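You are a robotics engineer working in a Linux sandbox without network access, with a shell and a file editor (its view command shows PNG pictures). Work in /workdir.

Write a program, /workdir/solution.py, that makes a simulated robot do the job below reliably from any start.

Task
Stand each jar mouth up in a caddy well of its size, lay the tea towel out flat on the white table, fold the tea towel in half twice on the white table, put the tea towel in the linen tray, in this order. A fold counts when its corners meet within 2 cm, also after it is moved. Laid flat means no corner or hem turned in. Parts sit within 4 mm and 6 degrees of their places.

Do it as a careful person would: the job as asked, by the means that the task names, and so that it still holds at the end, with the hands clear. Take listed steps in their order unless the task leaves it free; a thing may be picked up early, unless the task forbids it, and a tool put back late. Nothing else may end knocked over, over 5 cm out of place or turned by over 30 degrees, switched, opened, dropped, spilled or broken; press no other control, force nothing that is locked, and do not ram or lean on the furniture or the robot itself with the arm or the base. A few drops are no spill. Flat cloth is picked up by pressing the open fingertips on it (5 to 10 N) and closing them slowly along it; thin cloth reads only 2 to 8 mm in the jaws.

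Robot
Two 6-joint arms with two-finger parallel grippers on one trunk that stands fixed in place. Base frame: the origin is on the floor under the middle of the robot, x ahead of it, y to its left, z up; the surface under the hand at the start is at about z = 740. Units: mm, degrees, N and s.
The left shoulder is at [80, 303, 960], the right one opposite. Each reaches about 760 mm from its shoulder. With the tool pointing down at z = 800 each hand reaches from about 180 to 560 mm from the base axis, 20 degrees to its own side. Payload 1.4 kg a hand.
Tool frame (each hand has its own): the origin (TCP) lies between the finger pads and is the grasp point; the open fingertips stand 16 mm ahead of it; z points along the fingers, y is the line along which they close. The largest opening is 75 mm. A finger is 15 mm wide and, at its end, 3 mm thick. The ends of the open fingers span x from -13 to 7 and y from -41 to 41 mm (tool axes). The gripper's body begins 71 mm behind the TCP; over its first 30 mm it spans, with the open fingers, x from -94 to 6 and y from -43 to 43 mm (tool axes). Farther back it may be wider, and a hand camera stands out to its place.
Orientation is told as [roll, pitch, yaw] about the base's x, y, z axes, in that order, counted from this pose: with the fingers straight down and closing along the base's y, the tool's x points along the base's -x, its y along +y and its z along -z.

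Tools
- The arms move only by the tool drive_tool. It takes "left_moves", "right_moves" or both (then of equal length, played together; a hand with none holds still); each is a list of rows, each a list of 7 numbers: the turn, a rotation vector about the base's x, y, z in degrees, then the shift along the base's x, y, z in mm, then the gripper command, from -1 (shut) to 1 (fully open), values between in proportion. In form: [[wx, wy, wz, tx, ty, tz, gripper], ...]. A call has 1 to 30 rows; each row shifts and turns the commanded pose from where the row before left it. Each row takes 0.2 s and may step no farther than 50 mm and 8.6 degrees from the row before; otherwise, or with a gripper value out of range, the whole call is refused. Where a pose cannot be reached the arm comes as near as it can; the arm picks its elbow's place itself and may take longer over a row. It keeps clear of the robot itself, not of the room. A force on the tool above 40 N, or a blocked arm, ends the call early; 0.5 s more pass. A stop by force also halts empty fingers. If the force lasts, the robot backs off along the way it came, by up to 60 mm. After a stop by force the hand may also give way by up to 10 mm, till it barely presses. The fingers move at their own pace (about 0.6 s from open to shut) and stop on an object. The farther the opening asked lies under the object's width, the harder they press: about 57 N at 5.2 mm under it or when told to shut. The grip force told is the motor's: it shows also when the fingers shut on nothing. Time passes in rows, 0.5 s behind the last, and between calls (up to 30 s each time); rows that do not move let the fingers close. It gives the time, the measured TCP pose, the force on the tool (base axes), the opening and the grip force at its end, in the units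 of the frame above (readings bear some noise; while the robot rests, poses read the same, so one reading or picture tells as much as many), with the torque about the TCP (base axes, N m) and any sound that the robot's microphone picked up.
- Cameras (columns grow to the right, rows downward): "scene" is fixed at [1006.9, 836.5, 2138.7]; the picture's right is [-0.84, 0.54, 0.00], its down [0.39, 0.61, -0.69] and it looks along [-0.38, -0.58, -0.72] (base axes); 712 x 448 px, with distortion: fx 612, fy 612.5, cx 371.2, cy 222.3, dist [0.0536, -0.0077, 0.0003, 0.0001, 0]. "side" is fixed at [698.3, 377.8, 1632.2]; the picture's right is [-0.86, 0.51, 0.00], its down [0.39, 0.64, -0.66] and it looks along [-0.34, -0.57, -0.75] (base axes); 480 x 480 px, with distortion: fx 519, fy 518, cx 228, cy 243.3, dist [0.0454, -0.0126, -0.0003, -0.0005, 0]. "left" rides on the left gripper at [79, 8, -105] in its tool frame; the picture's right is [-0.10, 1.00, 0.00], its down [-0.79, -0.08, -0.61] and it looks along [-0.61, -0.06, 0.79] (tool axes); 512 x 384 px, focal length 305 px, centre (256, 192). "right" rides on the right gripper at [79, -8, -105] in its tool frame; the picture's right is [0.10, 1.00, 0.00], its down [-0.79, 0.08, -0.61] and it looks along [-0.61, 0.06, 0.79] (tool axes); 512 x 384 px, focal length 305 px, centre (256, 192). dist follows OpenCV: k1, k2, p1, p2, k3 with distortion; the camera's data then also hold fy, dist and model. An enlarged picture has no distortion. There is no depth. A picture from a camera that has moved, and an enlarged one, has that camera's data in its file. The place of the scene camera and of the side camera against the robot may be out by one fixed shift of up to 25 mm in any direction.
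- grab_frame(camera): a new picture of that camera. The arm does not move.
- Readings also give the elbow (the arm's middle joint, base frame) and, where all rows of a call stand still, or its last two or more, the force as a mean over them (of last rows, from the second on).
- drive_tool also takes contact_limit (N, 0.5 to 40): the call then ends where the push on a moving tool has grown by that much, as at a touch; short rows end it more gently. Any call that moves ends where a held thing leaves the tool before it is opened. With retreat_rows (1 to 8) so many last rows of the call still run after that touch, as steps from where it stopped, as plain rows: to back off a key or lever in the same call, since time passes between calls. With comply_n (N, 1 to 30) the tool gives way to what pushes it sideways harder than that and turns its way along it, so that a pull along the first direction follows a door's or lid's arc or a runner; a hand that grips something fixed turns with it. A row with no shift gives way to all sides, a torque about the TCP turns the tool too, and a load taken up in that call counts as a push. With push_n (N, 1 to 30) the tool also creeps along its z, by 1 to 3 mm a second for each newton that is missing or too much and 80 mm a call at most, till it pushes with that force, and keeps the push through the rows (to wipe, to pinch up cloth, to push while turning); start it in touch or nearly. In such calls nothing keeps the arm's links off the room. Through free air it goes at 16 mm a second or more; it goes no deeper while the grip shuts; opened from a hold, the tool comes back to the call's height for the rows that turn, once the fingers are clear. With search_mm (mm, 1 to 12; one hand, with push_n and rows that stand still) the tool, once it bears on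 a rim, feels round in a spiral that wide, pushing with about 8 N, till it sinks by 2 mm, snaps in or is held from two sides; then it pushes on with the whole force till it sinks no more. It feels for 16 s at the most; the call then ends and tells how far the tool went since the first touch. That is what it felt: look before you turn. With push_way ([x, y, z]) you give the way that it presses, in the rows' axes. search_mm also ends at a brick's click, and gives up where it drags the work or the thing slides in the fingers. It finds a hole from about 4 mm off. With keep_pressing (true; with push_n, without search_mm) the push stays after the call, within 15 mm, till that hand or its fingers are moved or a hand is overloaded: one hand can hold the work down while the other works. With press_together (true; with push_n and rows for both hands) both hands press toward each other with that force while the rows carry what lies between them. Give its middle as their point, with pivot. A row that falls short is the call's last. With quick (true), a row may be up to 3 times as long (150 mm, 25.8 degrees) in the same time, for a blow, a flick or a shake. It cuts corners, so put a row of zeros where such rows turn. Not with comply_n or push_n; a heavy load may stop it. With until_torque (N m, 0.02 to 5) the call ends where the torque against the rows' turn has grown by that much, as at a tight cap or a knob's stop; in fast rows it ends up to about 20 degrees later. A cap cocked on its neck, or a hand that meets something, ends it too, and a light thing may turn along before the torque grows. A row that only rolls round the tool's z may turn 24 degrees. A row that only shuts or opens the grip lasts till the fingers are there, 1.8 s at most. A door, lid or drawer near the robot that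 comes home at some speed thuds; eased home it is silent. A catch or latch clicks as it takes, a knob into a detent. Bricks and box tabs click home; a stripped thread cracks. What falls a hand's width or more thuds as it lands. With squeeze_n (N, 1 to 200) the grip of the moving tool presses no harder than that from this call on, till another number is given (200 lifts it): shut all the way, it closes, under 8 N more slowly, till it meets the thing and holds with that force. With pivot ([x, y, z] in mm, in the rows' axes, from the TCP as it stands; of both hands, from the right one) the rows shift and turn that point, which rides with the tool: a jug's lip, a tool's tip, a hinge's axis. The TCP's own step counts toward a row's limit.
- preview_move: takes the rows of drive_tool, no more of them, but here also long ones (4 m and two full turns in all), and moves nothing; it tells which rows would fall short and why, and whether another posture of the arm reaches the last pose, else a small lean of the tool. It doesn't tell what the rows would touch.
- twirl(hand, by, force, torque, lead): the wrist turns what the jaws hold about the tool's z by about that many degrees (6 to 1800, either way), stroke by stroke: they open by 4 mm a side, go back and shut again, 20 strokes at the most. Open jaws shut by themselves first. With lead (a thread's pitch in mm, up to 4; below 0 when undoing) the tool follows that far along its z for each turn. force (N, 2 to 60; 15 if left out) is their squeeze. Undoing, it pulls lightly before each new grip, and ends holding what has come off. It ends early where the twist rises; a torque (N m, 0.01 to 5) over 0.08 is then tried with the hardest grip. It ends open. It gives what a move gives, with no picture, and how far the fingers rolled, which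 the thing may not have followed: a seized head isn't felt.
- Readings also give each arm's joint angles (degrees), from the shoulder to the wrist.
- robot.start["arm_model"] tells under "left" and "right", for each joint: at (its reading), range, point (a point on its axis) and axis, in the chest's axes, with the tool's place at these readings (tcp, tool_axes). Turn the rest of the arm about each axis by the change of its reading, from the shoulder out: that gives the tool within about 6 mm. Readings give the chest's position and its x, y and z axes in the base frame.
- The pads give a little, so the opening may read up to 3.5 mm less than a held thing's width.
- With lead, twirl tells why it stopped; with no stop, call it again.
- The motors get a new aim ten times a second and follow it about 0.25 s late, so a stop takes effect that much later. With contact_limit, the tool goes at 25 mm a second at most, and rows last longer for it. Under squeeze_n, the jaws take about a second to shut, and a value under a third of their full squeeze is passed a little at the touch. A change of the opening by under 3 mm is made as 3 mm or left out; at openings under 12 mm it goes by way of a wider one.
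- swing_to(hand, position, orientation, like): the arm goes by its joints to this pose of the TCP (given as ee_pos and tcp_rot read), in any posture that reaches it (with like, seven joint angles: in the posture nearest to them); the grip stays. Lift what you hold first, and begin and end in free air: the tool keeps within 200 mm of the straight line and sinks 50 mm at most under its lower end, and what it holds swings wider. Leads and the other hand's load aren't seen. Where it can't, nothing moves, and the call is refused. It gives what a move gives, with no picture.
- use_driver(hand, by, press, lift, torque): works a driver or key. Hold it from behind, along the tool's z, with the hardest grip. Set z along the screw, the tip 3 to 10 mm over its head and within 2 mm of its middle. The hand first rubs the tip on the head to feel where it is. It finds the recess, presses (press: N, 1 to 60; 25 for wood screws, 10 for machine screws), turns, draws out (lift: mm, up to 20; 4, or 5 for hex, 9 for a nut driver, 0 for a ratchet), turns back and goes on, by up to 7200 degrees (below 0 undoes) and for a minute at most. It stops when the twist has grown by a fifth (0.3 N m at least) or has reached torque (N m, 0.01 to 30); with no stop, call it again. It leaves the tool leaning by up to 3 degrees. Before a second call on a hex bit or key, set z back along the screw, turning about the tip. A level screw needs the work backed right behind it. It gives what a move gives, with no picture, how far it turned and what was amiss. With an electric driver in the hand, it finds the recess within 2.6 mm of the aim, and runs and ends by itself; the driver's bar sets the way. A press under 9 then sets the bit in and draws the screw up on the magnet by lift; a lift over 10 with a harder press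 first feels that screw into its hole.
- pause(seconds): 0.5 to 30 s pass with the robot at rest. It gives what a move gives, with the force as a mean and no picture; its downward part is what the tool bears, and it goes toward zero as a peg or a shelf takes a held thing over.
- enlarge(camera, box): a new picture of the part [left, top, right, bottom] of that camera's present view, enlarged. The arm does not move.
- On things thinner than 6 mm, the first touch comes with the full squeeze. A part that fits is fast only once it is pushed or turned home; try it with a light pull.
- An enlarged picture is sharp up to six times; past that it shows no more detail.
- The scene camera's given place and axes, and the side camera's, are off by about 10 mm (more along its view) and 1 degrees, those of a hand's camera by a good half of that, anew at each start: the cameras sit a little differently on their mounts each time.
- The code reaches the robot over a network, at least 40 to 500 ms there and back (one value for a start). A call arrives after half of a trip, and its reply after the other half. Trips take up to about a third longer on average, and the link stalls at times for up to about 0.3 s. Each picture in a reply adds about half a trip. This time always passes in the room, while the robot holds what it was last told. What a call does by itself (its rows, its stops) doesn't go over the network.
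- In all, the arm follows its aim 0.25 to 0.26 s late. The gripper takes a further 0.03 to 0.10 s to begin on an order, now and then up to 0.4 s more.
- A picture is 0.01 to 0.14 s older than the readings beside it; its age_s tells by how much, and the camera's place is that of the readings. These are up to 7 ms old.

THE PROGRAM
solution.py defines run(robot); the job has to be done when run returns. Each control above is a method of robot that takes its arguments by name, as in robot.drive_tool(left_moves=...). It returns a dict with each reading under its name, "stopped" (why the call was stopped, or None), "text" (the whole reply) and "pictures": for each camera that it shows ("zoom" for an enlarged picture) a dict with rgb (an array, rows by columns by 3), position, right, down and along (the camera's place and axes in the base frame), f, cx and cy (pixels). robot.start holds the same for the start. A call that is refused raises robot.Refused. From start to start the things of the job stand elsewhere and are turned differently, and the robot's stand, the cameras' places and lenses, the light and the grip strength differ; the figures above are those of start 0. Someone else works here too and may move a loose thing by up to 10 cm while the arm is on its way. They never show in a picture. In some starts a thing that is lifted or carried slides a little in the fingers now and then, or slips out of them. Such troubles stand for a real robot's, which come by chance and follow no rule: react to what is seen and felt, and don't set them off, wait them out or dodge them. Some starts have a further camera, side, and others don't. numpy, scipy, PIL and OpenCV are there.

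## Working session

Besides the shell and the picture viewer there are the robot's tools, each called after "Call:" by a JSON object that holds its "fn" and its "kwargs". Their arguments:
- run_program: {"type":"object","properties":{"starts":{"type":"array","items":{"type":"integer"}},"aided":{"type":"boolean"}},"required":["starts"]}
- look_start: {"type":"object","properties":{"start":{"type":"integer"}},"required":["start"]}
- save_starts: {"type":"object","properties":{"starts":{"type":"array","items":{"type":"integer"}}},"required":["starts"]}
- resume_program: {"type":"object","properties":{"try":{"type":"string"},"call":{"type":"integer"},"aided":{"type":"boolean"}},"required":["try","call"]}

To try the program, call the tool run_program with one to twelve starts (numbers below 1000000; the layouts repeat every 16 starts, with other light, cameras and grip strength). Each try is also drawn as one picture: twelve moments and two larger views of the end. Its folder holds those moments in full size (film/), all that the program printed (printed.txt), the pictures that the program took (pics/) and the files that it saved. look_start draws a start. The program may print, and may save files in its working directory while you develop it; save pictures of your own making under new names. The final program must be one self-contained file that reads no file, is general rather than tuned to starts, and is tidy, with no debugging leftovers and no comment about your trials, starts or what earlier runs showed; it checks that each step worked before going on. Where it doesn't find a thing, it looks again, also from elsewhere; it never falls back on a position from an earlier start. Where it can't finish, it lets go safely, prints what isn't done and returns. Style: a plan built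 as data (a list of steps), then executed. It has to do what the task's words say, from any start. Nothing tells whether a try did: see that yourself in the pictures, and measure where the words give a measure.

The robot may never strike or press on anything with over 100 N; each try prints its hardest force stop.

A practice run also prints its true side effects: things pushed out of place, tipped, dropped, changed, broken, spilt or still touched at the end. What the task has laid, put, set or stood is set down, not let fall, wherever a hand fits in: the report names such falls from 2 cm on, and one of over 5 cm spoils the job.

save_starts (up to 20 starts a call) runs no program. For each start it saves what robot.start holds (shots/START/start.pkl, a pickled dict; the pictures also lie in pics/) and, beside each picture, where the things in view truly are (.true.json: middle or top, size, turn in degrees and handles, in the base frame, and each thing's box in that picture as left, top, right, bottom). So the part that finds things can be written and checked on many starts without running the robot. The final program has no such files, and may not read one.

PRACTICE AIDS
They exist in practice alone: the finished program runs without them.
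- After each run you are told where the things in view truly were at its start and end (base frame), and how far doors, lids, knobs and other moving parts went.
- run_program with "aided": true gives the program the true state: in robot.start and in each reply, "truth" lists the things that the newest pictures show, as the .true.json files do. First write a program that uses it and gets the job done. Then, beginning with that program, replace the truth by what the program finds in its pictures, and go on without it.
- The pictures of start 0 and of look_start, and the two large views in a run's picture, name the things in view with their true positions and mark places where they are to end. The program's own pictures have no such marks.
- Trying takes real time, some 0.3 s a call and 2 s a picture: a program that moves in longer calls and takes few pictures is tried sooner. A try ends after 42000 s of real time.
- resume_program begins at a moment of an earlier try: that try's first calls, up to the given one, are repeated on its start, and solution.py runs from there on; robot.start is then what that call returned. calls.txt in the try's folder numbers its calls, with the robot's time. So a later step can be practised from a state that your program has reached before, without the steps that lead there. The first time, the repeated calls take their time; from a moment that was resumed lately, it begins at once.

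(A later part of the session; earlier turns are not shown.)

```bash
cd /workdir; cat src/74* src/80*
```

```text
# -------------------------------------------------------------- spreading, folding and putting away

GRIP_INWARD, SLIDE_LAG = 13.0, 7 * DEG
DRAG_COSTS, SPAN_COSTS = {70: 0, 30: 10}, {433: 0, 330: 14}
HALVING_ROLL, HOOK_SIDE_ROLL, CREASE_SIDE_ROLL = 4.0, 27.0, 23.0
HEAP, TRUE_CORNER, ALIGNED, WIDEST_LEDGE, NOTCHED = 0.62, 9.5, 9.5, 18.0, 20.0
TIME_LIMIT = 4800.0
HOOK_ABOVE = np.array([25, 21, 18, 16, 15, 15, 14, 10, 7, 5, 5])
HOOK_AHEAD = np.array([13, 13, 10, 8, 8, 8, 8, 10, 14, 18, 18])
HOOK_TILT = np.array([0, 2, 16, 26, 26, 26, 26, 26, 20, 14, 12]) * DEG
HOOK_ROLL = np.array([0, 0, 18, 45, 65, 65, 65, 67, 73, 82, 85]) * DEG


def reach_cost(room, arm, points):
    """Roughly how awkward it is for a hand to work at some points."""
    radius = norm((points - arm.base)[..., :2])
    free = [room.free_space(at_height(points, z)) - needed for z, needed in ((TABLE_Z + 50, 25), (TRUNK_BOTTOM + 25, 35))]
    return 3 * np.exp(-np.min([*free, (625 - radius) / 3, (radius - 190) / 2], axis=0).clip(min=-200) / 15)


def working_cost(room, arms, points):
    """Roughly how awkward it is for one or two hands to work at their points at the same time."""
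    cost = sum(reach_cost(room, arm, spots) for arm, spots in zip(arms, points))
    if len(arms) == 2:
        forearms = ([(spots + share * (arm.base - spots))[..., :2] for share in (0, 0.22, 0.45)]
                    for arm, spots in zip(arms, points))
        cost += 3 * np.exp((140 - np.min([norm(a - b) for a, b in itertools.product(*forearms)], axis=0)) / 35)
        line, middle = points[0] - points[1], (points[0] + points[1]) / 2
        best_line = np.pi / 2 - 0.7 * bearing(middle)
        cost += (wrap(bearing(line) - best_line, np.pi) * 600 / (norm(line) + 1)) ** 2
    return cost


def hook_cost(arm, point, inward):
    """How awkward it is for a hand to lie on its side at a point, with its fingers pointing `inward`."""
    spoke = (point - arm.base)[..., :2]
    beyond = np.minimum(abs(norm(spoke) - 455) - 160, 200)
    return (wrap(arm.side * (bearing(spoke) - bearing(inward)) - 66 * DEG) / (12 * DEG)) ** 2 + 4 * np.exp(beyond / 25)


def far_cost(arm, point, line, reach):
    """How awkward it is to pinch along a line beyond `reach`, where the hand has to lean, which it can only across that line."""
    spoke = at_height(point - arm.base, 0.0)
    return 3 * np.exp(np.minimum(norm(spoke) - reach - 100 * norm(np.cross(unit(spoke), unit(line))), 200) / 25)


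def crowding_cost(gaps):
    """How awkward it is for the towel to lie with such gaps between its outline and all else."""
    return 3 * np.exp((12.0 - gaps.min(axis=-1).astype(float)) / 15)


def best_places(room, outline, facing, cost_of, count=5):
    """Poses (cost, middle, axes) for a shape on the table: clear of all else, and little turned.

    The outline is given in the shape's own axes, which now have the heading `facing`. `cost_of`
    is handed a function that places such points in all poses, and gives the further cost of each.
    """
    middles, axes = table_points(room.table, 20), turn_about(2, np.arange(0, 360, 10) * DEG)
    middles = middles[room.open_table(middles) > 70]

    def placed(points):
        return middles[:, None, None] + at_height(points, 0.0) @ np.swapaxes(axes, 1, 2)

    grid = Grid(room.table.middle, 800, 5)
    gaps = sample(np.float32(room.open_table(at_height(grid.points, TABLE_Z))), grid.to_cells(placed(outline)), -300)
    costs = crowding_cost(gaps) + 1.5 * wrap(bearing(axes[..., 0]) - facing) ** 2 + cost_of(placed)
    costs[room.caddy.outside(placed(outline)).min(axis=-1) < -8] = np.inf
    for _ in range(count):
        if not np.isfinite(costs).any():
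            return
        spot, turn = np.unravel_index(costs.argmin(), costs.shape)
        yield costs[spot, turn], middles[spot], axes[turn]
        costs[np.outer(norm(middles - middles[spot]) < 50, axes[:, :, 0] @ axes[turn, :, 0] > 0.9)] = np.inf


def laying_track(start, end, way, hang, kind):
    """Lifts cloth that hangs this far clear of the table, halts there, then trails it down taut along `way`."""
    heights = [hang + 20, hang - 6, *kind.drop + (hang - kind.drop) * np.array([0.78, 0.45, 0.04, 0])]
    descent = end - np.outer([1, 0.94, 0.6, 0.32, 0.1, 0], (hang + kind.drag) * way) + np.outer(heights, UP)
    rise = np.array([[0, 0], [0.02, 0.12], [0.22, 0.45], [0.58, 0.8], [1, 1]])
    return np.vstack([start + (descent[0] - start) * rise[:, [0, 0, 1]], descent])


def round_shoulder(arm, track):
    """The track with its rise bent round an arm's shoulder, and the angle by which the arm swivels."""
    ends, track = at_height(track[[0, TOP]] - arm.base, 0.0), track.copy()
    swivels, radii = (np.interp([0.28, 0.62], (0, 1), values) for values in (bearing(ends), norm(ends)))
    track[2:TOP] = at_height(arm.base + heading(swivels) * np.maximum(radii, 390)[:, None], track[2:TOP, 2] + 30)
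    return track, np.diff(bearing(ends))[0]


def laying_pulls(arms, kind, grips, outwards, along, track, way, span=None):
    """The pulls that take a held line along a track and turn it across `way`, and a cost for crossed arms and wide turns."""
    track, swivel = round_shoulder(arms[0], track) if len(arms) == 1 else (track, 0.0)
    places, turn = (grips - grips.mean(axis=0)) @ along, swivel + wrap(bearing(left_of(way)) - bearing(along) - swivel)
    parted = places * span / np.ptp(places) if span else places
    turns, is_past_top = np.interp(np.arange(len(track)), [1, TOP], [0, turn]), np.arange(len(track)) > TOP
    line = heading(bearing(along) + turns)
    pulls = [Pull(arm, kind, track + line * np.where(is_past_top, late, early)[:, None], bearing(outward) + turns,
                  (12 if span else 28) * way + 6 * np.sign(late) * line[-1] + 11 * UP)
             for arm, outward, early, late in zip(arms, outwards, places, parted)]
    twisting = np.exp((abs(turn) - 100 * DEG) / (5 * DEG)) * (len(arms) == 2)
    return pulls, np.exp(5 * (line @ unit(arms[0].base - arms[-1].base)).max()) + twisting


def lays(station, grips, outwards, along, size, kind, span=None, hook=None):
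    """Ways to pinch the towel at some points, lift it and lay it on the table with the held line leading.

    The cloth comes to lie left of that line, which runs `along`, and is expected to have this size,
    along the line and across it. With a `span`, two hands pull it taut and part by that much at most.
    `hook` is the number of the hand that lies on its side, if one does.
    """
    room, front, options = station.room, size[1] / 2, []
    hang = np.hypot(size[1], size[0] / 2 * (len(grips) == 1)) - (18 if kind is MIDDLE_PINCH else GRIP_INWARD)
    outline = rectangle_outline((front + kind.drag / 2, size[0] / 2), 0, 40, None, 0).points - [0.2 * kind.drag, 0, 0]

    def cost_of(arms, placed):
        sides = np.linspace(-0.5, 0.5, len(arms)) * (span or np.ptp(grips @ along))
        stops = [placed([(x, y) for x in (front, -front, front - hang - kind.drag)]) for y in sides]
        cost, ends = working_cost(room, arms, stops).sum(axis=-1), placed([(front - 15, 0), (15 - front, 0)])
        if hook is not None:
            cost += hook_cost(arms[hook], stops[hook], stops[1 - hook] - stops[hook]).mean(axis=-1)
        elif kind is not MIDDLE_PINCH and (size[0] > size[1] or len(arms) == 1):
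            cost += working_cost(room, station.arms, [ends, ends[..., ::-1, :]]).min(axis=-1)
        return cost

    for arms in itertools.permutations(station.arms, len(grips)):
        if hook is not None and arms[hook].side * (grips[hook] - grips[1 - hook])[1] < 0:
            continue
        for placing, middle, axes in best_places(room, outline, bearing(along) - np.pi / 2, partial(cost_of, arms)):
            way = axes[:, 0]
            track = laying_track(grips.mean(axis=0), middle + (front - 18) * way, way, hang, kind)
            pulls, crossing = laying_pulls(arms, kind, grips, outwards, along, track, way, span)
            options.append(Option(working_cost(room, arms, grips) + placing + crossing, pulls))
    return options


def corner_grip(towel, corners, end, along, inward, depth):
    """Where and towards which side to pinch the end from which a hem runs `along`, and the true corner there, if any."""
    for corner in corners:
        hems = corner.hems[np.argsort(corner.hems @ -along)]
        if norm(corner.corner - end) < 30 and hems[0] @ along > 0.85:
            return at_height(corner.corner + [depth, GRIP_INWARD] @ hems, TABLE_Z), -hems[0], replace(corner, half=48)
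    x, y = np.array([along, inward]) @ (towel.points - end).T
    across = y[(abs(x - depth) < 8) & (y > -25)].min(initial=25) + GRIP_INWARD
    return end + across * inward + along * (x[(abs(y - across) < 6) & (x > -25)].min(initial=25) + depth), -along, None


def hem_spreads(station, towel, corners, hem, kind):
    """Ways to hang the towel from the ends of a straight stretch of its outline, and to lay it down.

    Unless it shows which side of the towel that is, there is room for either.
    """
    along = unit(hem.end - hem.start)
    grips, outwards, marks = zip(*(corner_grip(towel, corners, end, way * along, left_of(along), kind.depth)
                                   for end, way in ((hem.start, 1), (hem.end, -1))))
    is_long = norm(hem.end - hem.start) > TOWEL_WIDTH + 15
    is_short = not is_long and ((towel.outline - hem.start) @ left_of(along)).max() > TOWEL_WIDTH + 35
    size = np.where([is_short, is_long], TOWEL_WIDTH, TOWEL_LENGTH)
    options = lays(station, np.array(grips), outwards, unit(grips[1] - grips[0]), size, kind, size[0] - 2 * kind.depth + 30)
    for option in options:
        for pull, mark in zip(option.pulls, marks):
            pull.mark = mark
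    return options


def tip_spreads(station, towel, tips):
    """Ways to stretch the towel between two of its tips or, by one tip, to bring it within reach of both hands."""
    kind, outwards = replace(TOP_LAYER_PINCH, strictness=0.5), np.array([towel.outward(tip, 70) for tip in tips])
    grips = tips - kind.depth * outwards
    if len(tips) == 1:
        return lays(station, grips, outwards, left_of(outwards[0]), (TOWEL_WIDTH / 2, TOWEL_LENGTH), kind)
    return [Option(option.cost + penalty, option.pulls, Spreading) for order in ([0, 1], [1, 0]) for span, penalty in SPAN_COSTS.items()
            for option in lays(station, grips[order], outwards[order], unit(grips[order[1]] - grips[order[0]]),
                               (span + 5, TOWEL_WIDTH), kind, span)]


def spreads(station, towel, kind, true_corners, held, wanted, idle):
    """Lists of ways to open the towel, the most promising first. They take it at the `wanted` points and not where it was `held`.

    A hem stays turned in while a hand holds its end. So when some `idle` hauls have gained nothing, the towel
    is taken by a side across the last one or, if it lies in a heap or that is no help either, by its tips.
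    """
    def count(points, ends):
        return sum((norm(points - end) < 75).sum() for end in ends)

    def cost(hem):
        ends = hem.start, hem.end
        return hem.flaw / 8 - 25 * hem.alignment + 8 * min(count(held, [end]) for end in ends) - 12 * count(wanted, ends)

    def by_hems(hems):
        return [Option(option.cost + cost(hem) + penalty, option.pulls, Spreading) for hem in hems for drag, penalty in DRAG_COSTS.items()
                for option in hem_spreads(station, towel, true_corners, hem, replace(kind, drag=drag))]

    hems = [hem for hem in towel.hems() if hem.alignment > 0.3 and 160 < norm(hem.end - hem.start) < 1.05 * TOWEL_LENGTH]
    is_stuck = idle % 2 if HEAP < towel.openness < 0.94 else idle % 3 == 2
    if not is_stuck:
        yield by_hems(hems)
    elif towel.openness > HEAP and idle < 9:
        yield by_hems(hem for hem in hems if abs(unit(hem.end - hem.start) @ unit(held[0] - held[-1])) < 0.6)
        yield by_hems(hems)
    pairs = sorted(itertools.combinations(towel.tips(), 2), key=lambda pair: -norm(pair[0] - pair[1]))
    for tips in [pair for pair in pairs if not all(count(held, [tip]) for tip in pair)][:3] + [[tip] for tip in towel.tips()]:
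        yield tip_spreads(station, towel, np.array(tips))


def middle_lines(corners):
    """The shorter middle line of an oblong, either way round: its ends, its direction and the size of the half."""
    sides = side_lengths(corners)
    for side in np.argsort(sides)[:2]:
        first, second, third, fourth = np.roll(corners, -side, axis=0)
        ends = np.array([first + fourth, second + third]) / 2
        yield ends, unit(ends[1] - ends[0]), (sides[side], sides[side - 1] / 2)


def halvings(station, oblong):
    """Ways to halve the flat towel: lifted by its middle line and pulled taut, it hangs and lies down folded.

    The roll of a crease uses up cloth of the lower half, so the hands take hold a little beside that line.
    """
    options = []
    for ends, along, size in middle_lines(oblong.corners):
        inwards, across = np.array([along, -along]), left_of(along)
        for option in lays(station, ends + 18 * inwards + HALVING_ROLL * across, [across] * 2, along, size, MIDDLE_PINCH, size[0] - 14):
            for pull, end, inward in zip(option.pulls, ends, inwards):
                pull.mark = Patch(at_height(end - 5 * CHECK * across, CLOTH_Z), np.array([across, inward]), oblong.pale, (5 * CHECK, 26))
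            options.append(option)
    return options


def hook_pull(pull, pinch):
    """A pull made over for a hook. The crease forms ahead of it, and the other hand has cloth gathered in its jaws."""
    line = unit(at_height(pull.track - pinch.track, 0.0))
    ahead = left_of(line) * np.sign(left_of(line[-1]) @ pull.sweep)
    track = pull.track + np.outer(HOOK_ABOVE, UP) + HOOK_AHEAD[:, None] * ahead
    track[:2, 2] = TABLE_Z + np.array([27, 35])
    sense = np.sign(left_of(line[-1]) @ ahead[-1])
    return Pull(pull.arm, HOOK, track, np.unwrap(bearing(line)), 45 * line[-1] + 14 * UP, tilt=HOOK_TILT, roll=-sense * HOOK_ROLL)


def hooking_pulls(hook, helper):
    """The pulls that bring a hook to the start of its own, from the corner that its mark counts from."""
    corner, (along, inward) = at_height(hook.mark.corner, TABLE_Z), hook.mark.hems
    axes, entry = np.array([along, inward, UP]), (corner - hook.track[0]) @ along + 70
    plough = [*[(entry, -80, 30)] * 2, (entry, -72, 3), (entry, 10, 3), (0.6 * entry, 6, 2), (0, 0, 0), (0, 0, 0)]
    peel = [(15, 52, 0), (15, 48, 12), *[(23, 30, 55)] * 3, (21, 32, 45), (15, 42, PEEL.drop)]
    outward = np.full(len(peel), bearing(-inward))
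    return [Pull(hook.arm, HOOK, hook.track[0] + plough @ axes, outward, 0 * UP, flips=hook.flips),
            Pull(helper, PEEL, corner + peel @ axes, outward, (-10, -8, 12) @ axes, replace(hook.mark, spot=(26, 26)))]


def doublings(station, oblong):
    """Ways to fold the halved towel again by its middle line, laying it away from the robot with the hook's camera behind."""
    ends, along, size = max(middle_lines(oblong.corners), key=lambda line: -left_of(line[1])[0])
< truncated lines 255-289 >
...  headings, tilts = np.unwrap(bearing(curve(shares, 1))), np.array([0, 0, 0, -3, -8, -14, -20, -26, -30]) * DEG
    return [Option(reach_cost(station.room, arm, track).max(), [Pull(arm, SCOOP, track, headings, 8 * way + 14 * UP, tilt=tilts)], Towing)
            for arm in station.arms if np.ptp(headings) < 50 * DEG]


def halving_cost(station, placed):
    """How awkward it is to halve the flat towel."""
    spots = [placed([(x, 0)]) for x in (TOWEL_WIDTH / 2 - 20, 20 - TOWEL_WIDTH / 2)]
    return 2 * np.min([working_cost(station.room, arms, spots).sum(axis=-1) for arms in itertools.permutations(station.arms)], axis=0)


def towing_cost(station, placed):
    """How crooked the way into the tray is for the folded towel."""
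    tray, middle, edge = station.room.tray, placed([(0, 0)])[..., 0, :], placed([(TOWEL_WIDTH / 4, 0)])[..., 0, :]
    onward = bearing(tray.middle - edge)
    return 25 * (wrap(onward - bearing(edge - middle)) ** 2 + wrap(onward - bearing(tray.axes[:, 1]), np.pi) ** 2)


def doubling_cost(offset, station, placed):
    """How awkward it is to fold the halved towel, whose upper layer lies off by `offset` along its own y.

    The fold shifts that layer towards the robot at the far corner, so it had best lie off the other way.
    """
    costs = []
    for hook, helper in itertools.permutations(station.arms):
        spots = [(-70, 0), (55, 0), (55, 100), (-45, 140), (-110, 70), (-200, 80), (-200, -40), (-290, 80), (-290, -40)]
        edge, crease, beside, peel, entry, *hand = np.moveaxis(placed(spots * np.array([1, -hook.side])), -2, 0)
        inward, room_for_hand = crease - edge, station.room.free_space(at_height(hand, TABLE_Z + 75)).min(axis=0)
        costs.append(sum(hook_cost(hook, point, inward) / 2 for point in (edge, entry))
                     + far_cost(helper, crease, beside - crease, 545) + far_cost(helper, peel, inward, 510)
                     + sum(reach_cost(station.room, helper, point) for point in (crease, peel)) + 3 * np.exp((30 - room_for_hand) / 20))
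    return np.min(costs, axis=0) + 1.2 * (abs(offset) + np.diff(placed([(0, offset), (0, 0)]), axis=-2)[..., 0, 0])


def resting_pulls(station, oblong, middles, turns):
    """Pulls that move the towel along with some middles and turns.

    One hand does it for four layers, which turn less than it does. A single layer is kept taut by its diagonal.
    """
    facing, half = bearing(oblong.axes[:, 0]), oblong.half - 25
    if len(oblong.creases) == 2:
        yield from ([Pull(arm, WIDE_TOUCH, middles, facing + np.pi / 2 + 1.15 * turns, 10 * UP)] for arm in station.arms)
        return
    for angle in np.arange(0, 360, 15) * DEG if len(oblong.creases) else bearing(square([-1, 1]) * half).ravel():
        radius, headings = (half / (abs(heading(angle)[:2]) + 1e-6)).min(), facing + angle + turns
        spokes = heading(headings) * (radius + (5 + 4 * len(oblong.creases)) * np.sign(np.arange(len(turns))))[:, None]
        yield [Pull(arm, RESTING_TOUCH, track, (headings + headings.mean() + np.pi) / 2, 10 * UP)
               for arm, track in zip(station.arms, [middles + spokes, middles - spokes])]


def better_places(station, oblong, ways, cost_of, gain):
    """Up to two poses (cost, middle, axes) in which the towel lies better for one of the `ways`, by `gain` at least."""
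    def haul_cost(moved):
        haul = best_haul(station, sorted(ways(station, moved))[:8], enough=2)
        return haul.cost / 2 if haul else np.inf

    def placed(points):
        return oblong.middle + at_height(points, 0.0) @ oblong.axes.T

    outline, places, present = rectangle_outline(oblong.half, 0, 40, None, 0).points, [], haul_cost(oblong)
    limit = cost_of(station, placed) + min(crowding_cost(station.room.open_table(placed(outline))), 10) + present - gain
    for cost, *pose in best_places(station.room, outline, bearing(oblong.axes[:, 0]), partial(cost_of, station), 30):
        if cost + min(present, 10) > limit or len(places) == 2:
            break
        cost += haul_cost(oblong.moved(*pose))
        places += [(cost, *pose)] * int(cost < limit)
    return places


def slides(station, oblong, places, part):
    """Ways to slide and turn the towel to one of some places, or a part of the way there."""
    room, options, shares = station.room, [], np.linspace(0, 1, 6)
    middle, facing, outline = oblong.middle, bearing(oblong.axes[:, 0]), rectangle_outline(oblong.half, 0, 40, None, 0).points
    for placing, goal, goal_axes in places:
        turn = np.clip(part * wrap(bearing(goal_axes[:, 0]) - facing), -95 * DEG, 95 * DEG)
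        turns, middles = shares * (turn + np.clip(turn, -SLIDE_LAG, SLIDE_LAG)), middle + np.outer(part * shares, goal - middle)
        swept = middles[:, None] + outline @ np.swapaxes(turn_about(2, facing + turns), 1, 2)
        placing += 3 * np.exp(-room.open_table(swept).min() / 10)
        for pulls in resting_pulls(station, oblong, middles, turns):
            arms, tracks = [pull.arm for pull in pulls], [pull.track for pull in pulls]
            crossing = np.exp(-5 * unit(tracks[0] - tracks[-1])[:, 1].min())
            options.append(Option(placing + crossing + working_cost(room, arms, tracks).max(), pulls, Slide))
    return sorted(options)[:40]


@dataclass
class Shape:
    """The creases of an oblong, its least and greatest short and long sides, how ragged it may be and the widest ledge that can be mended."""
    creases: int
    least: tuple
    most: tuple
    raggedness: float
    mendable: float = np.inf

    def excess(self, towel):
        """By how much an outline exceeds these limits."""
        sides = towel.sides.mean(axis=0) if self.creases else towel.sides
        return max((self.least - sides).max(), (sides - self.most).max(), towel.raggedness - self.raggedness)


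FLAT = Shape(0, (296, 374), (325, 404), 17)
HALVED = Shape(1, (178, 295), (203, 324), 21)
QUARTERED = Shape(2, (125, 165), (160, 203), 24, mendable=33)


class TowelWork:
    """The steps with the towel. After each haul it is looked at anew; its `ways` are kept as an Oblong wants them."""

    def __init__(self, station):
        self.station, self.held, self.ways = station, np.zeros((0, 3)), np.zeros((1, 3))
        self.top_corners, self.offset, self.faults = [], 0.0, {}

    @cached_property
    def towel(self):
        return see_towel(self.station, self.station.room.towel)

    @property
    def oblong(self):
        return Oblong(self.towel.corners, self.ways)

    @property
    def leeway(self):
        """How far a corner may be out beyond what is asked. It grows when there is little time left to begin anew."""
        return np.interp(TIME_LIMIT - self.station.rig.time, (900, 1400, 2600), (40, 8, 0))

    def will_do(self, fault, excess):
        """Whether a corner that is out by this much is put up with; if it is out at all, the fault is noted."""
        self.faults[fault] = excess > 0
        return excess < self.leeway

    def has_shape(self, shape, slack=18):
        return len(self.ways) == shape.creases + 1 and shape.excess(self.towel) < slack + self.leeway / 2

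    def corners(self):
        """The corners that can be pinched as they lie, and the places at which the towel is best taken up."""
        found = single_corners(self.station, self.towel) if self.has_shape(FLAT, 12) else []
        places = [corner.corner for corner, flaw in found if flaw >= TRUE_CORNER] + [corner.corner for corner in self.top_corners]
        return [corner for corner, flaw in found if flaw < TRUE_CORNER] + self.top_corners, np.reshape(places, (-1, 3))

    def lies_flat(self):
        if not self.has_shape(FLAT, 0):
            return False
        corners, flaws = zip(*single_corners(self.station, self.towel))
        self.ways = unit(sum(corner.pale / (2 + flaw) for corner, flaw in zip(corners, flaws)))[None]
        return self.will_do("it did not lie quite flat", 2 * max(max(flaws) - TRUE_CORNER, FLAT.excess(self.towel)))

    def haul(self, choices):
        """Carries out the best haul from the first list of ways that has a feasible one; returns it if it goes through."""
        station, towel = self.station, self.towel
        if station.rig.time > TIME_LIMIT:
            raise Trouble("the time is up")
        haul = next(filter(None, (best_haul(station, options) for options in choices)), None)
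        del self.towel
        self.top_corners = []
        if not haul:
            raise Trouble("the tea towel is out of reach")
        grips = [pull.track[0] for pull in haul.pulls.values()]
        repeats = 1 + min((norm(self.held - grip) < 75).sum() for grip in grips)
        self.held, station.room.towel = np.array(grips * repeats), table_points(station.room.table)[:, :2]
        try:
            haul.run(towel)
        except Trouble:
            station.let_go()
            return None
        tracks = [pull.track[min(TOP + 2, len(pull.track) - 2):] for pull in haul.pulls.values()]
        self.held = at_height([track[-1] for track in tracks] * repeats, TABLE_Z)
        self.ways = self.ways @ turn_about(2, -haul.turn)
        laid = surroundings(np.linspace(tracks[0], tracks[-1], 6), 70)[:, :2]
        station.room.towel = towel.footprint if isinstance(haul, Nudge) else laid
        return haul

    def haul_in_place(self, ways, cost_of, patience):
        """Carries out one of the `ways`, or else a slide, if the towel lies awkwardly for them."""
        station, oblong = self.station, self.oblong
        self.ways, slide = oblong.ways, partial(slides, station, oblong, better_places(station, oblong, ways, cost_of, 3.0 * 1.8 ** patience))
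        return self.haul(choice() for choice in (partial(slide, 1), partial(slide, 0.5), partial(ways, station, oblong)))

    def fold(self, ways, cost_of, patience):
        haul = self.haul_in_place(ways, cost_of, patience)
        if haul and not isinstance(haul, Slide):
            self.ways = np.vstack([self.ways, haul.lay])
        return haul

    def align(self, shape):
        """Nudges the top layer of the folded towel till it covers those under it, as long as that helps."""
        station, totals, beyond_mending = self.station, [], -np.inf
        while self.has_shape(shape):
            corners = [see_corner(station, patch) for patch in self.oblong.loose_corners(station.room.floor(self.oblong.middle))]
            self.top_corners, ledges = [corner.top_layer for corner in corners], [ledge for corner in corners for ledge in corner.ledges()]
            widest, notch = max(ledges, key=lambda ledge: ledge.width), max(corner.notch for corner in corners)
            totals.append(sum(ledge.width for ledge in ledges))
            beyond_mending = max(beyond_mending, widest.width - shape.mendable)
            is_helping = totals[-1] < min(totals[:-2], default=np.inf) - 3 and beyond_mending < self.leeway
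            options = nudges(station, widest, 2 ** shape.creases)
            excess = max(widest.width - WIDEST_LEDGE, notch - NOTCHED, beyond_mending, 2 * shape.excess(self.towel))
            if widest.width > ALIGNED and notch < NOTCHED and is_helping and best_haul(station, options):
                self.haul([options])
            elif self.will_do("its corners may be over 2 cm apart", excess):
                self.offset = np.clip(sum(ledge.width * ledge.top.hems[0] for ledge in ledges) @ self.oblong.axes[:, 1], -12, 12)
                return
            else:
                break
        raise Trouble("the corners of the folded tea towel do not meet")

    def spread(self):
        """A towel that lies in a heap with a straight outline is taken by its top layer every other time."""
        self.ways, is_peeling, level, idle = self.ways[:1], False, -1.0, 0
        while not self.lies_flat():
            towel, (true_corners, wanted) = self.towel, self.corners()
            level, idle = (level, idle + 1) if -0.12 < towel.openness - level < 0.025 else (towel.openness, 0)
            is_peeling = not is_peeling and towel.openness < HEAP and towel.raggedness < 30
            self.haul(spreads(self.station, towel, TOP_LAYER_PINCH if is_peeling else CORNER_PINCH, true_corners, self.held, wanted, idle))

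    def halve(self):
        for attempt in range(5):
            if self.has_shape(FLAT, 2):
                self.fold(halvings, halving_cost, attempt)
        self.align(HALVED)

    def quarter(self):
        for attempt in range(6):
            if self.has_shape(HALVED) and not self.fold(doublings, partial(doubling_cost, self.offset), attempt):
                self.align(HALVED)
        self.align(QUARTERED)

    def stow(self):
        station, room = self.station, self.station.room
        for attempt in range(9):
            locate_tray(station, station.overlook(station.arms, room.tray.middle + square_steps(240, 60)))
            if not self.has_shape(QUARTERED):
                raise Trouble("the folds have come apart")
            if room.tray.outside(self.towel.outline).max() < 0:
                self.align(QUARTERED)
                return
            self.haul_in_place(towings, towing_cost, attempt)
        raise Trouble("the tea towel does not lie within the tray")

    def confirm(self):
        if any(self.faults.values()):
            raise Trouble(", and ".join(fault for fault, is_there in self.faults.items() if is_there))


# ---------------------------------------------------------------------------------------- the plan

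@dataclass
class Step:
    """A part of the job. If it fails and has tries left, the work goes on `back` steps before it."""
    aim: str
    action: Callable
    tries: int = 1
    back: int = 0


def make_plan(station):
    towel = TowelWork(station)
    return [
        Step("find the things on the table", partial(survey, station), tries=3),
        Step("stand the jars in the caddy", partial(stand_jars, station)),
        Step("lay the tea towel out flat", towel.spread, tries=8),
        Step("fold the tea towel in half", towel.halve, tries=20, back=1),
        Step("fold the tea towel in half again", towel.quarter, tries=20, back=2),
        Step("put the tea towel in the linen tray", towel.stow, tries=20, back=3),
        Step("have the tea towel as neat as is asked", towel.confirm),
        Step("take the hands clear", station.park, tries=2),
    ]


def run(robot):
    station = Station(robot)
    plan, done = make_plan(station), 0
    while done < len(plan):
        step = plan[done]
        try:
            step.action()
            done += 1
        except (Trouble, ValueError, IndexError, cv2.error) as trouble:
            step.tries -= 1
            with suppress(Trouble):
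                station.let_go()
                station.park()
            if not step.tries or station.rig.time > TIME_LIMIT:
                print(f"Not done: {'; '.join(step.aim for step in plan[done:-1] or plan[-1:])} ({trouble}).")
                return
            done -= step.back
```

```bash
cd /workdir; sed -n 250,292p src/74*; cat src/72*
```

```text
def doublings(station, oblong):
    """Ways to fold the halved towel again by its middle line, laying it away from the robot with the hook's camera behind."""
    ends, along, size = max(middle_lines(oblong.corners), key=lambda line: -left_of(line[1])[0])
    order, near, options, hooking = np.argsort(ends @ oblong.creases[0]), left_of(along), [], None
    edge, inward = ends[order[0]], unit(ends[order[1]] - ends[order[0]])
    mark = Patch(at_height(edge + 4 * CHECK * near, CLOTH_Z + 3), np.array([-near, inward]), oblong.pale, (4 * CHECK, 26))
    depths, rolls = np.array([(HOOK.depth, HOOK_SIDE_ROLL), (42, CREASE_SIDE_ROLL)])[order].T
    grips, size = ends + np.outer(depths * [1, -1], along) + np.outer(rolls, near), np.add(size, (0, 10))
    for drag, penalty in ((CREASE_PINCH.drag, 0), (70, 8)):
        for option in lays(station, grips, [near] * 2, along, size, replace(CREASE_PINCH, drag=drag), size[0] - 48, order[0]):
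            pinch = replace(option.pulls[order[1]], mark=replace(mark, spot=(4 * CHECK, 140)))
            hook = replace(hook_pull(option.pulls[order[0]], pinch), mark=mark, flips=(np.pi * (near @ left_of(inward) < 0),))
            hooking = hooking or Hooking(station, *hooking_pulls(hook, pinch.arm))
            if hooking.cost > 1e3:
                return []
            options.append(Option(option.cost + penalty, [hook, pinch, hooking], Doubling))
    return options


def nudges(station, ledge, layers):
    """Ways to draw the uppermost of some layers out over a ledge."""
    top, pin, opening = ledge.top, min(ledge.width - 5, 26), min(NUDGE.parting + 1.3 * ledge.width, NUDGE.opening)
    spot = top.corner + [opening / 2 + 1.5 - pin, ledge.place] @ top.hems - layers * LAYER / 2 * UP
    pull = partial(Pull, kind=replace(NUDGE, opening=opening, cant=layers * LAYER / 2 / opening), track=np.array([spot] * 2), sweep=10 * UP,
                   outward=np.full(2, bearing(-top.hems[0])), mark=replace(top, spot=(45, 45), half=42))
    return [Option(reach_cost(station.room, arm, spot), [pull(arm)], Nudge) for arm in station.arms]


def towings(station, oblong):
    """Ways to tow the folded towel over a long side of the tray and into it, by the middle of its second crease."""
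    tray, front = station.room.tray, oblong.creases[-1]
    edge = at_height(oblong.middle + oblong.half[0] * front, station.room.floor(oblong.middle))
    way = tray.axes[:, 1] * np.sign(tray.axes[:, 1] @ (tray.middle - oblong.middle + 100 * front))
    start, end = edge - SCOOP.depth * front, at_height(tray.middle, TRAY_FLOOR) + (oblong.half[0] - 22) * way
    curve = CubicHermiteSpline([0, 1], [start, end], norm(end - start) * np.array([front, way]))
    shares = [0, 0.07, 0.15, 0.3, 0.47, 0.64, 0.79, 0.91, 1]
    track = curve(shares) + np.outer([19, 24, 38, 47, 47, 46, 40, 30, SCOOP.drop], UP)
    headings, tilts = np.unwrap(bearing(curve(shares, 1))), np.array([0, 0, 0, -3, -8, -14, -20, -26, -30]) * DEG
    return [Option(reach_cost(station.room, arm, track).max(), [Pull(arm, SCOOP, track, headings, 8 * way + 14 * UP, tilt=tilts)], Towing)
            for arm in station.arms if np.ptp(headings) < 50 * DEG]

# ------------------------------------------------------------------------------- hauling the towel

HOVER, NEAR, LOOSE_HOLD = 70.0, 20.0, 20.0
HAND_ANGLES = [np.arange(-75, 76, 15) * DEG, np.arange(-70, 91, 10) * DEG, np.arange(-60, 61, 15) * DEG]
SUBSTEPS, TOP = 6, 4


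@dataclass
class Pinch:
    """How the fingers take up cloth and put it down.

    They come down this far open, with their middle `lead` outward of the point at which they meet,
    which lies `depth` inside the cloth. They press with `force`, the outer finger lower by the angle
    `cant`, and stay open by `bulk` at least when they have caught enough. `strictness` tells how much
    the direction in which they close matters, `firmness` how much their slant does and `within` how
    much the place does. They draw the cloth over the table by `drag` and let go at the height `drop`,
    opening as far as at first or to `parting`.
    """
    opening: float
    lead: float
    strictness: float
    within: float
    drop: float
    depth: float = 35.0
    drag: float = 70.0
    force: float = 4.0
    bulk: float = 1.4
    cant: float = 0.0
    firmness: float = 1.0
    parting: float | None = None


CORNER_PINCH = Pinch(opening=54, lead=27, strictness=3, within=6, drop=28, cant=2.5 * DEG)
TOP_LAYER_PINCH = Pinch(opening=42, lead=0, strictness=3, within=4, drop=25)
MIDDLE_PINCH = Pinch(opening=48, lead=0, strictness=6, within=2.5, drop=13, drag=120, force=7)
PEEL = Pinch(opening=64, lead=32, strictness=6, within=3, drop=18, force=6, bulk=1, cant=3.2 * DEG, firmness=5)
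CREASE_PINCH = Pinch(opening=72, lead=0, strictness=12, within=2.5, drop=10, drag=140, force=8, cant=-3 * DEG)
HOOK = Pinch(opening=46, lead=0, strictness=12, within=1.5, drop=14, depth=28, force=2, cant=58 * DEG, firmness=15, parting=14)
RESTING_TOUCH = Pinch(opening=14, lead=0, strictness=0.1, within=15, drop=0, force=2)
WIDE_TOUCH = Pinch(opening=70, lead=0, strictness=30, within=8, drop=0, force=5, firmness=30)
NUDGE = Pinch(opening=44, lead=0, strictness=40, within=2.5, drop=0, force=12, firmness=30, parting=20)
SCOOP = replace(HOOK, opening=40, lead=40, within=5, drop=16, depth=34, parting=22)


@dataclass
class Pull:
    """What one hand does with the towel.

    The fingers meet at the first point of the track, let go at its last point and then move on by
    `sweep`. `outward` is the heading of the line of the fingers that is wanted at each point, and
    `flips` are the ways round that the hand may be. By `mark` its camera checks the first point.
    """
    arm: Arm
    kind: Pinch
    track: np.ndarray
    outward: np.ndarray
    sweep: np.ndarray
    mark: Patch | None = None
    flips: tuple = (0.0, np.pi)
    tilt: np.ndarray | float = 0.0
    roll: np.ndarray | float = 0.0

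    def attitude(self, outward, tilt, roll, flip, twist, lean, cant):
        wanted = turn_about(2, outward + np.pi / 2 + twist) @ turn_about(0, self.kind.cant + tilt) @ turn_about(2, flip + roll)
        return wanted @ turn_about(0, cant) @ attitude(0, lean)


def cheapest_sequence(costs, axes, weight):
    """The cheapest way through one grid of costs after the other; steps cost their square.

    It never moves along the first axis. Returns the cost and the values of the axes on the way.
    """
    totals = [costs[0]]
    for cost in costs[1:]:
        total = totals[-1]
        for index, axis in enumerate(axes[1:], 1):
            steps = weight * (axis[:, None] - axis) ** 2
            total = np.moveaxis((np.moveaxis(total, index, -1)[..., None] + steps).min(axis=-2), -1, index)
        totals.append(total + cost)
    grid = np.stack(np.meshgrid(*axes, indexing="ij"), axis=-1).reshape(-1, len(axes))
    way = [grid[totals[-1].argmin()]]
    for total in totals[-2::-1]:
        steps = np.where(grid[:, 0] == way[0][0], weight * norm(grid - way[0]) ** 2, np.inf)
        way.insert(0, grid[(total.ravel() + steps).argmin()])
    return totals[-1].min(), np.array(way)


class Haul:
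    """One or two hands pinch the towel, take it along their tracks and let go of it.

    A hand's path has a station every SUBSTEPS: over the first point of its track, at each point,
    at the end of the sweep and over that.
    """

    def __init__(self, station, *pulls):
        self.station, self.rig, self.room = station, station.rig, station.room
        self.pulls, self.arms = {pull.arm: pull for pull in pulls}, [pull.arm for pull in pulls]
        self.paths, self.cost, costs = {}, np.inf, {}
        if len(pulls) == 2 and self.room.free_space(np.linspace(*(pull.track[TOP:] for pull in pulls), 15)).min() < 5:
            return
        for pull in pulls * len(pulls):
            costs[pull.arm], self.paths[pull.arm] = self.steer(pull)
            self.cost = sum(costs.values())
            if self.cost > 1e3 or len(self.paths) == len(pulls) and self.mutual_gap > 20:
                return
        self.cost += 1e3 * (self.mutual_gap < 8)

    def gap(self, arm, joints, other, index):
        return gap_between(arm, joints, other, self.paths[other][index], [self.pulls[a].kind.opening for a in (arm, other)])

    @property
    def mutual_gap(self):
        arm, other = self.arms[0], self.arms[-1]
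        return np.inf if arm is other else self.gap(arm, self.paths[arm], other, slice(None)).min()

    def steer(self, pull):
        """The cost and the joint path of the best attitudes of a hand along its track."""
        arm, other, kind = pull.arm, self.rig.other(pull.arm), pull.kind
        spot, beyond = pull.track[0] + kind.lead * heading(pull.outward[0]), pull.track[-1] + pull.sweep
        tips = np.vstack([spot + HOVER * UP, spot, pull.track[1:], beyond, beyond + HOVER * UP])
        wanted = np.pad(np.column_stack(np.broadcast_arrays(pull.outward, pull.tilt, pull.roll)), ((1, 2), (0, 0)), mode="edge")
        axes, costs = [np.array(pull.flips), *HAND_ANGLES], []
        flip, twist, lean, cant = np.meshgrid(*axes, indexing="ij")
        for index, tip in enumerate(tips):
            joints = arm.reach_tip(tip, pull.attitude(*wanted[index], flip, twist, lean, cant))
            margin = 6 + 2 * arm.slack(joints) / DEG
            usable = (margin > 6) & ((index != 1) | (cant == 0))
            for opening in np.linspace(kind.opening, 0, 4 if index == 1 else 1):
                margin[usable] = np.minimum(margin[usable], self.room.clearance(arm, joints[usable], opening) - 4)
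            usable &= margin > 0
            if not usable.any():
                return np.inf, None
            if other in self.paths:
                gaps = self.gap(arm, joints[usable], other, index * SUBSTEPS)
                margin[usable] = np.minimum(margin[usable], np.maximum(gaps - 14, (gaps - 14) / 6))
            posture = kind.strictness * twist ** 2 + kind.firmness * (cant ** 2 + 0.3 * lean ** 2)
            posture *= 3 if index in (1, len(tips) - 3) else 0.3
            costs.append(np.where(usable, 3 * np.exp(-np.maximum(margin, -20) / 7) + posture, 1e4))
        cost, angles = cheapest_sequence(costs, axes, 2.0)
        stations = np.arange(len(tips)) * SUBSTEPS
        steps = resample(np.column_stack([tips, wanted, angles]), stations, np.arange(stations[-1] + 1))
        path = arm.reach_tip(steps[:, :3], pull.attitude(*steps[:, 3:].T))
        is_sound = (arm.slack(path).min() > -2.5 * DEG and abs(np.diff(path, axis=0)).max() < 20 * DEG
                    and self.room.clearance(arm, path, kind.opening).min() > 2)
        return cost + 1e3 * (not is_sound), path

    def posture(self, arm, station, shift=0.0):
        """An arm's posture at a station of its path, with the hand shifted."""
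        return arm.shift_tip(self.paths[arm][station * SUBSTEPS - (station < 0)], shift)

    @property
    def turn(self):
        """The angle by which the haul turns the towel."""
        one, *others = self.pulls.values()
        headings = bearing(one.track - others[0].track) if others else one.outward
        return headings[-1] - headings[0]

    @property
    def lay(self):
        """The way in which the haul lays the towel down."""
        track = self.pulls[self.arms[-1]].track
        return unit(at_height(track[-1] - track[-3], 0.0))

    def hover(self, arms):
        for arm in arms:
            arm.opening = self.pulls[arm].kind.opening
            self.station.travel(arm, self.paths[arm][0], rest=2)

    def sight(self, arm):
        """How far the cloth lies beside where a hand expects it, as far as its camera can tell."""
        mark = self.pulls[arm].mark
        if not mark:
            return np.zeros(3)
        view = self.station.look(self.station.cameras[arm.name])
        findings = [replace(mark, corner=mark.corner + rise * UP).locate(view) for rise in range(-9, 10, 3)]
        match, shift = max(findings, key=lambda finding: finding[0])
        return shift * (match > 0.6)

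    def shift(self, arm, shift, first=0):
        self.paths[arm][first:] = arm.shift_tip(self.paths[arm][first:], shift)

    def approach(self, towel):
        station = self.station
        station.park(*[arm for arm in station.arms if arm not in self.arms] or self.arms[1:])
        self.hover(self.arms)
        if any(map(towel.has_moved, station.watch(surroundings(towel.outline, 60)))):
            raise Trouble("the tea towel has been moved")
        for arm in self.arms:
            self.shift(arm, self.sight(arm))

    def press(self, arms, force):
        """Presses open fingertips on their spots; those that come down beside them try again."""
        shifts = {arm: np.zeros(3) for arm in arms}
        for attempt in range(4):
            self.rig.follow({arm: straight(arm, arm.joints, self.posture(arm, 1, shift + NEAR * UP))
                             for arm, shift in shifts.items()}, speed=0.4, rest=0)
            self.rig.follow({arm: [self.posture(arm, 1, shift - 3 * UP)] for arm, shift in shifts.items()},
                            speed=0.15, press=force, rest=2)
            misses = {arm: at_height(arm.tip - arm.tip_at(self.posture(arm, 1)), 0.0) for arm in shifts}
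            shifts = {arm: shifts[arm] - 0.8 * miss for arm, miss in misses.items()
                      if norm(miss) > self.pulls[arm].kind.within + attempt}
            if not shifts:
                return

    def shut(self, aims, opening=0.0):
        """Closes jaws at some aims, going on when the gathering cloth is taken for a slip."""
        for _ in range(3):
            with suppress(Slip):
                self.rig.send({arm: [aim] * 2 for arm, aim in aims.items()}, [opening] * 2)
                return

    def clamp(self, arm, posture, share):
        """Shuts a hand that lies on its side, lowering it by a share of its opening towards the lower finger."""
        across = arm.pose[1][:, 1]
        with suppress(Slip):
            self.rig.follow({arm: [arm.shift_tip(posture, -share * arm.opening * np.sign(across[2]) * across)]}, speed=0.15, opening=4.0)
        self.shut({arm: arm.aim})

    def check_hold(self, arm):
        if arm.width < self.pulls[arm].kind.bulk:
            raise Trouble("the finger does not get under the towel")

    def ramp(self, arm, opening):
        """Moves the jaws slowly, and the hand not at all."""
        with suppress(Slip):
            self.rig.send({arm: [arm.aim] * 4}, np.linspace(arm.opening, opening, 5)[1:])

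    def lift(self, arms, height):
        with suppress(Slip):
            self.rig.follow({arm: [arm.shift_tip(arm.joints, height * UP)] for arm in arms}, rest=2)

    def gather(self, arms, kind):
        """Closes pressed fingers slowly along the cloth, keeping up the push."""
        aims = {}
        for arm in arms:
            tool = arm.pose[1]
            line = at_height(tool[:, 1], 0.0) * (tool[:, 1] @ heading(self.pulls[arm].outward[0]))
            canted = arm.reach_tip(arm.tip, tilted(0.6 * kind.cant * line) @ tool)
            aims[arm] = arm.aim + np.outer(np.linspace(0.3, 1, 5), arm.shift_tip(canted, -kind.lead * line) - arm.joints)
        with suppress(Slip):
            self.rig.send(aims, np.linspace(kind.opening, LOOSE_HOLD, 5))
        for opening in (LOOSE_HOLD, 0.0):
            self.shut({arm: aim[-1] for arm, aim in aims.items()}, opening)

    def pinch(self, arms):
        """Takes up the cloth, trying again and harder where the fingers catch too little."""
        kind = self.pulls[arms[0]].kind
        for attempt in range(4):
            self.press(arms, kind.force + 1.5 * attempt)
            self.gather(arms, kind)
            self.lift(arms, 10)
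            arms = [arm for arm in arms if arm.width < kind.bulk]
            if not arms:
                return
            self.rig.follow({arm: [self.posture(arm, 1, NEAR * UP)] for arm in arms}, speed=0.3)
            self.rig.set_jaws(dict.fromkeys(arms, kind.opening))
        raise Trouble("the fingers do not catch the towel")

    def advance(self, first, last, speed=0.6):
        """Follows a part of the paths; cloth that slips from one hand in the air is still laid down by the other."""
        parts = {arm: path[first:last + 1] for arm, path in self.paths.items()}
        try:
            self.rig.follow(parts, speed, rest=2)
        except Slip:
            reached = first + sum(norm(part - arm.joints) for arm, part in parts.items()).argmin()
            if reached < 2.5 * SUBSTEPS:
                raise
            self.advance(reached, last, speed)

    def span(self, index):
        return norm(np.subtract(*(arm.tip_at(path[index]) for arm, path in self.paths.items())))

    def stretch(self, first, last):
        """Parts the hands along their paths till the cloth holds them back, and keeps them that far apart."""
        one, two = self.arms
        steps = int(np.clip(np.ceil((self.span(last) - self.span(first)) / 25), 1, last - first))
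        for index in np.linspace(first, last, steps + 1)[1:].round().astype(int):
            self.advance(index, index, speed=0.3)
            if self.span(index) - norm(one.tip - two.tip) > 22:
                break
        inward = unit(two.tip - one.tip) * max(self.span(last) - norm(one.tip - two.tip), 0) / 2
        self.shift(one, inward, last)
        self.shift(two, -inward, last)

    def carry(self):
        first, top = 2 * SUBSTEPS, (TOP + 1) * SUBSTEPS
        if len(self.arms) == 2:
            self.advance(first, top)
            first = top + SUBSTEPS
            self.stretch(top, first)
        self.advance(first, -2 * SUBSTEPS - 1)
        self.rig.settle({arm: self.posture(arm, -2) for arm in self.arms}, within=6, tries=1)

    def release(self, arms):
        self.rig.set_jaws({arm: self.pulls[arm].kind.parting or self.pulls[arm].kind.opening for arm in arms})
        self.rig.follow({arm: self.paths[arm][-2 * SUBSTEPS:] for arm in arms}, speed=0.35)

    def rise(self, arms):
        """Takes the fingertips straight up off the cloth."""
        with suppress(Slip):
            self.rig.follow({arm: arm.shift_tip(np.tile(arm.joints, (3, 1)), np.outer([15, 40, HOVER], UP)) for arm in arms}, speed=0.4)

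    def run(self, towel):
        self.approach(towel)
        self.pinch(self.arms)
        self.carry()
        self.release(self.arms)


class Spreading(Haul):
    """How far the hands can part shows only in the air, so the lay is planned anew there."""

    def refitted(self, pull, last):
        """A pull along the hand's present path, but lower by as much as the towel hangs shorter than was planned.

        It does so from a long hem, and from fingers that have tipped it upward.
        """
        arm, track, top, floor = pull.arm, pull.track.copy(), pull.track[TOP, 2], pull.track[-1, 2]
        at_first, now = arm.forward(self.paths[arm][[SUBSTEPS, last]])[1]
        shortfall = 55 * max((now @ at_first.T @ turn_about(2, -self.turn) @ -self.lay)[2], 0)
        if self.span(last) + 2 * pull.kind.depth > (TOWEL_WIDTH + TOWEL_LENGTH) / 2:
            shortfall += top - TABLE_Z - TOWEL_WIDTH
        track[TOP + 1:] = arm.tip_at(self.paths[arm][last:-2 * SUBSTEPS:SUBSTEPS])
        track[TOP + 1:, 2] -= (track[TOP + 1:, 2] - floor) * shortfall / (top - floor)
        return replace(pull, track=track)

    def stretch(self, first, last):
        parted = {arm: path.copy() for arm, path in self.paths.items()}
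        super().stretch(first, last)
        anew = Haul(self.station, *(self.refitted(pull, last) for pull in self.pulls.values()))
        if anew.cost < 1e3 and all(abs(path[last] - arm.joints).max() < 60 * DEG for arm, path in anew.paths.items()):
            self.paths = anew.paths
        elif self.mutual_gap < 8:
            self.paths = parted
            self.rig.set_jaws({self.arms[0]: CORNER_PINCH.opening})


class Hooking(Haul):
    """The second hand lifts a corner of the towel, so that the first can put a finger under all layers,
    run it along the edge and shut on it there."""

    def run(self, towel):
        hook, helper = self.arms
        self.approach(towel)
        self.pinch([helper])
        for first, last, speed in ((2, 3, 0.4), (3, 6, 0.2)):
            self.advance(first * SUBSTEPS, last * SUBSTEPS, speed)
            self.rig.settle({hook: self.posture(hook, last)}, within=HOOK.within, tries=3)
        self.clamp(hook, self.posture(hook, 6), 0.3)
        self.rig.follow({helper: self.paths[helper][6 * SUBSTEPS:-2 * SUBSTEPS]}, speed=0.3)
        self.rig.settle({helper: self.posture(helper, -2)}, within=3, tries=2)
        self.release([helper])
        self.check_hold(hook)


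class Doubling(Haul):
    """Lifts the halved towel by its middle line. A pinch at its open side would shift the layers,
    so the first hand hooks it there; the second then pinches the crease."""

    def __init__(self, station, hook, pinch, hooking):
        super().__init__(station, hook, pinch)
        self.hooking, self.cost = hooking, self.cost + hooking.cost

    def gather(self, arms, kind):
        """The stiff crease is pushed up into an arch, and that is gripped clear of the table."""
        (arm,) = arms
        self.ramp(arm, kind.opening / 2)
        raised = arm.shift_tip(arm.joints, 10 * UP)
        with suppress(Slip):
            self.rig.follow({arm: [(arm.joints + raised) / 2]})
            self.rig.settle({arm: raised}, within=3, tries=3)
        self.shut({arm: arm.aim})

    def run(self, towel):
        hook, helper = self.arms
        self.station.park(helper)
        self.hover([hook])
        self.hooking.shift(hook, self.sight(hook))
        self.hooking.run(towel)
        self.hover([helper])
        self.shift(helper, self.sight(helper))
        self.pinch([helper])
        self.carry()
        self.release([hook])
        self.release([helper])


class Towing(Haul):
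    """One hand that lies on its side draws the folded towel by its second crease."""

    def run(self, towel):
        (arm,) = self.arms
        self.approach(towel)
        self.press([arm], SCOOP.force)
        inward = -heading(self.pulls[arm].outward[0])
        self.rig.follow({arm: [self.posture(arm, 1, way * inward) for way in (8, 16, 24)]}, speed=0.12, press=SCOOP.force, rest=2, sliding=True)
        self.clamp(arm, arm.shift_tip(arm.joints, 25 * inward), 0.45)
        self.check_hold(arm)
        self.advance(2 * SUBSTEPS, -2 * SUBSTEPS - 1, speed=0.4)
        self.rig.settle({arm: self.posture(arm, -2)}, within=4, tries=2)
        self.release([arm])


class Slide(Haul):
    """Fingertips that rest on the towel move all its layers over the table together."""

    def run(self, towel):
        force = self.pulls[self.arms[0]].kind.force
        self.approach(towel)
        self.press(self.arms, force)
        self.rig.follow({arm: path[SUBSTEPS:-2 * SUBSTEPS] for arm, path in self.paths.items()},
                        speed=0.4, press=force, rest=2, sliding=True)
        self.rise(self.arms)


class Nudge(Haul):
    """One finger pins the layers that stick out, while the other draws the uppermost one towards it."""

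    def run(self, towel):
        (arm,) = self.arms
        self.approach(towel)
        self.press([arm], NUDGE.force)
        self.ramp(arm, NUDGE.parting)
        self.rise([arm])


@dataclass
class Option:
    """A haul that is not worked out yet, with a rough cost."""
    cost: float
    pulls: list
    make: Callable = Haul

    def __lt__(self, other):
        return self.cost < other.cost


def best_haul(station, options, enough=5):
    """The best of the first few options that the arms can carry out."""
    found = []
    for option in sorted(options):
        haul = option.make(station, *option.pulls)
        if haul.cost < 1e3:
            found.append((option.cost + haul.cost, haul))
        if len(found) == enough:
            break
    return min(found, key=lambda pair: pair[0], default=(0, None))[1]
```

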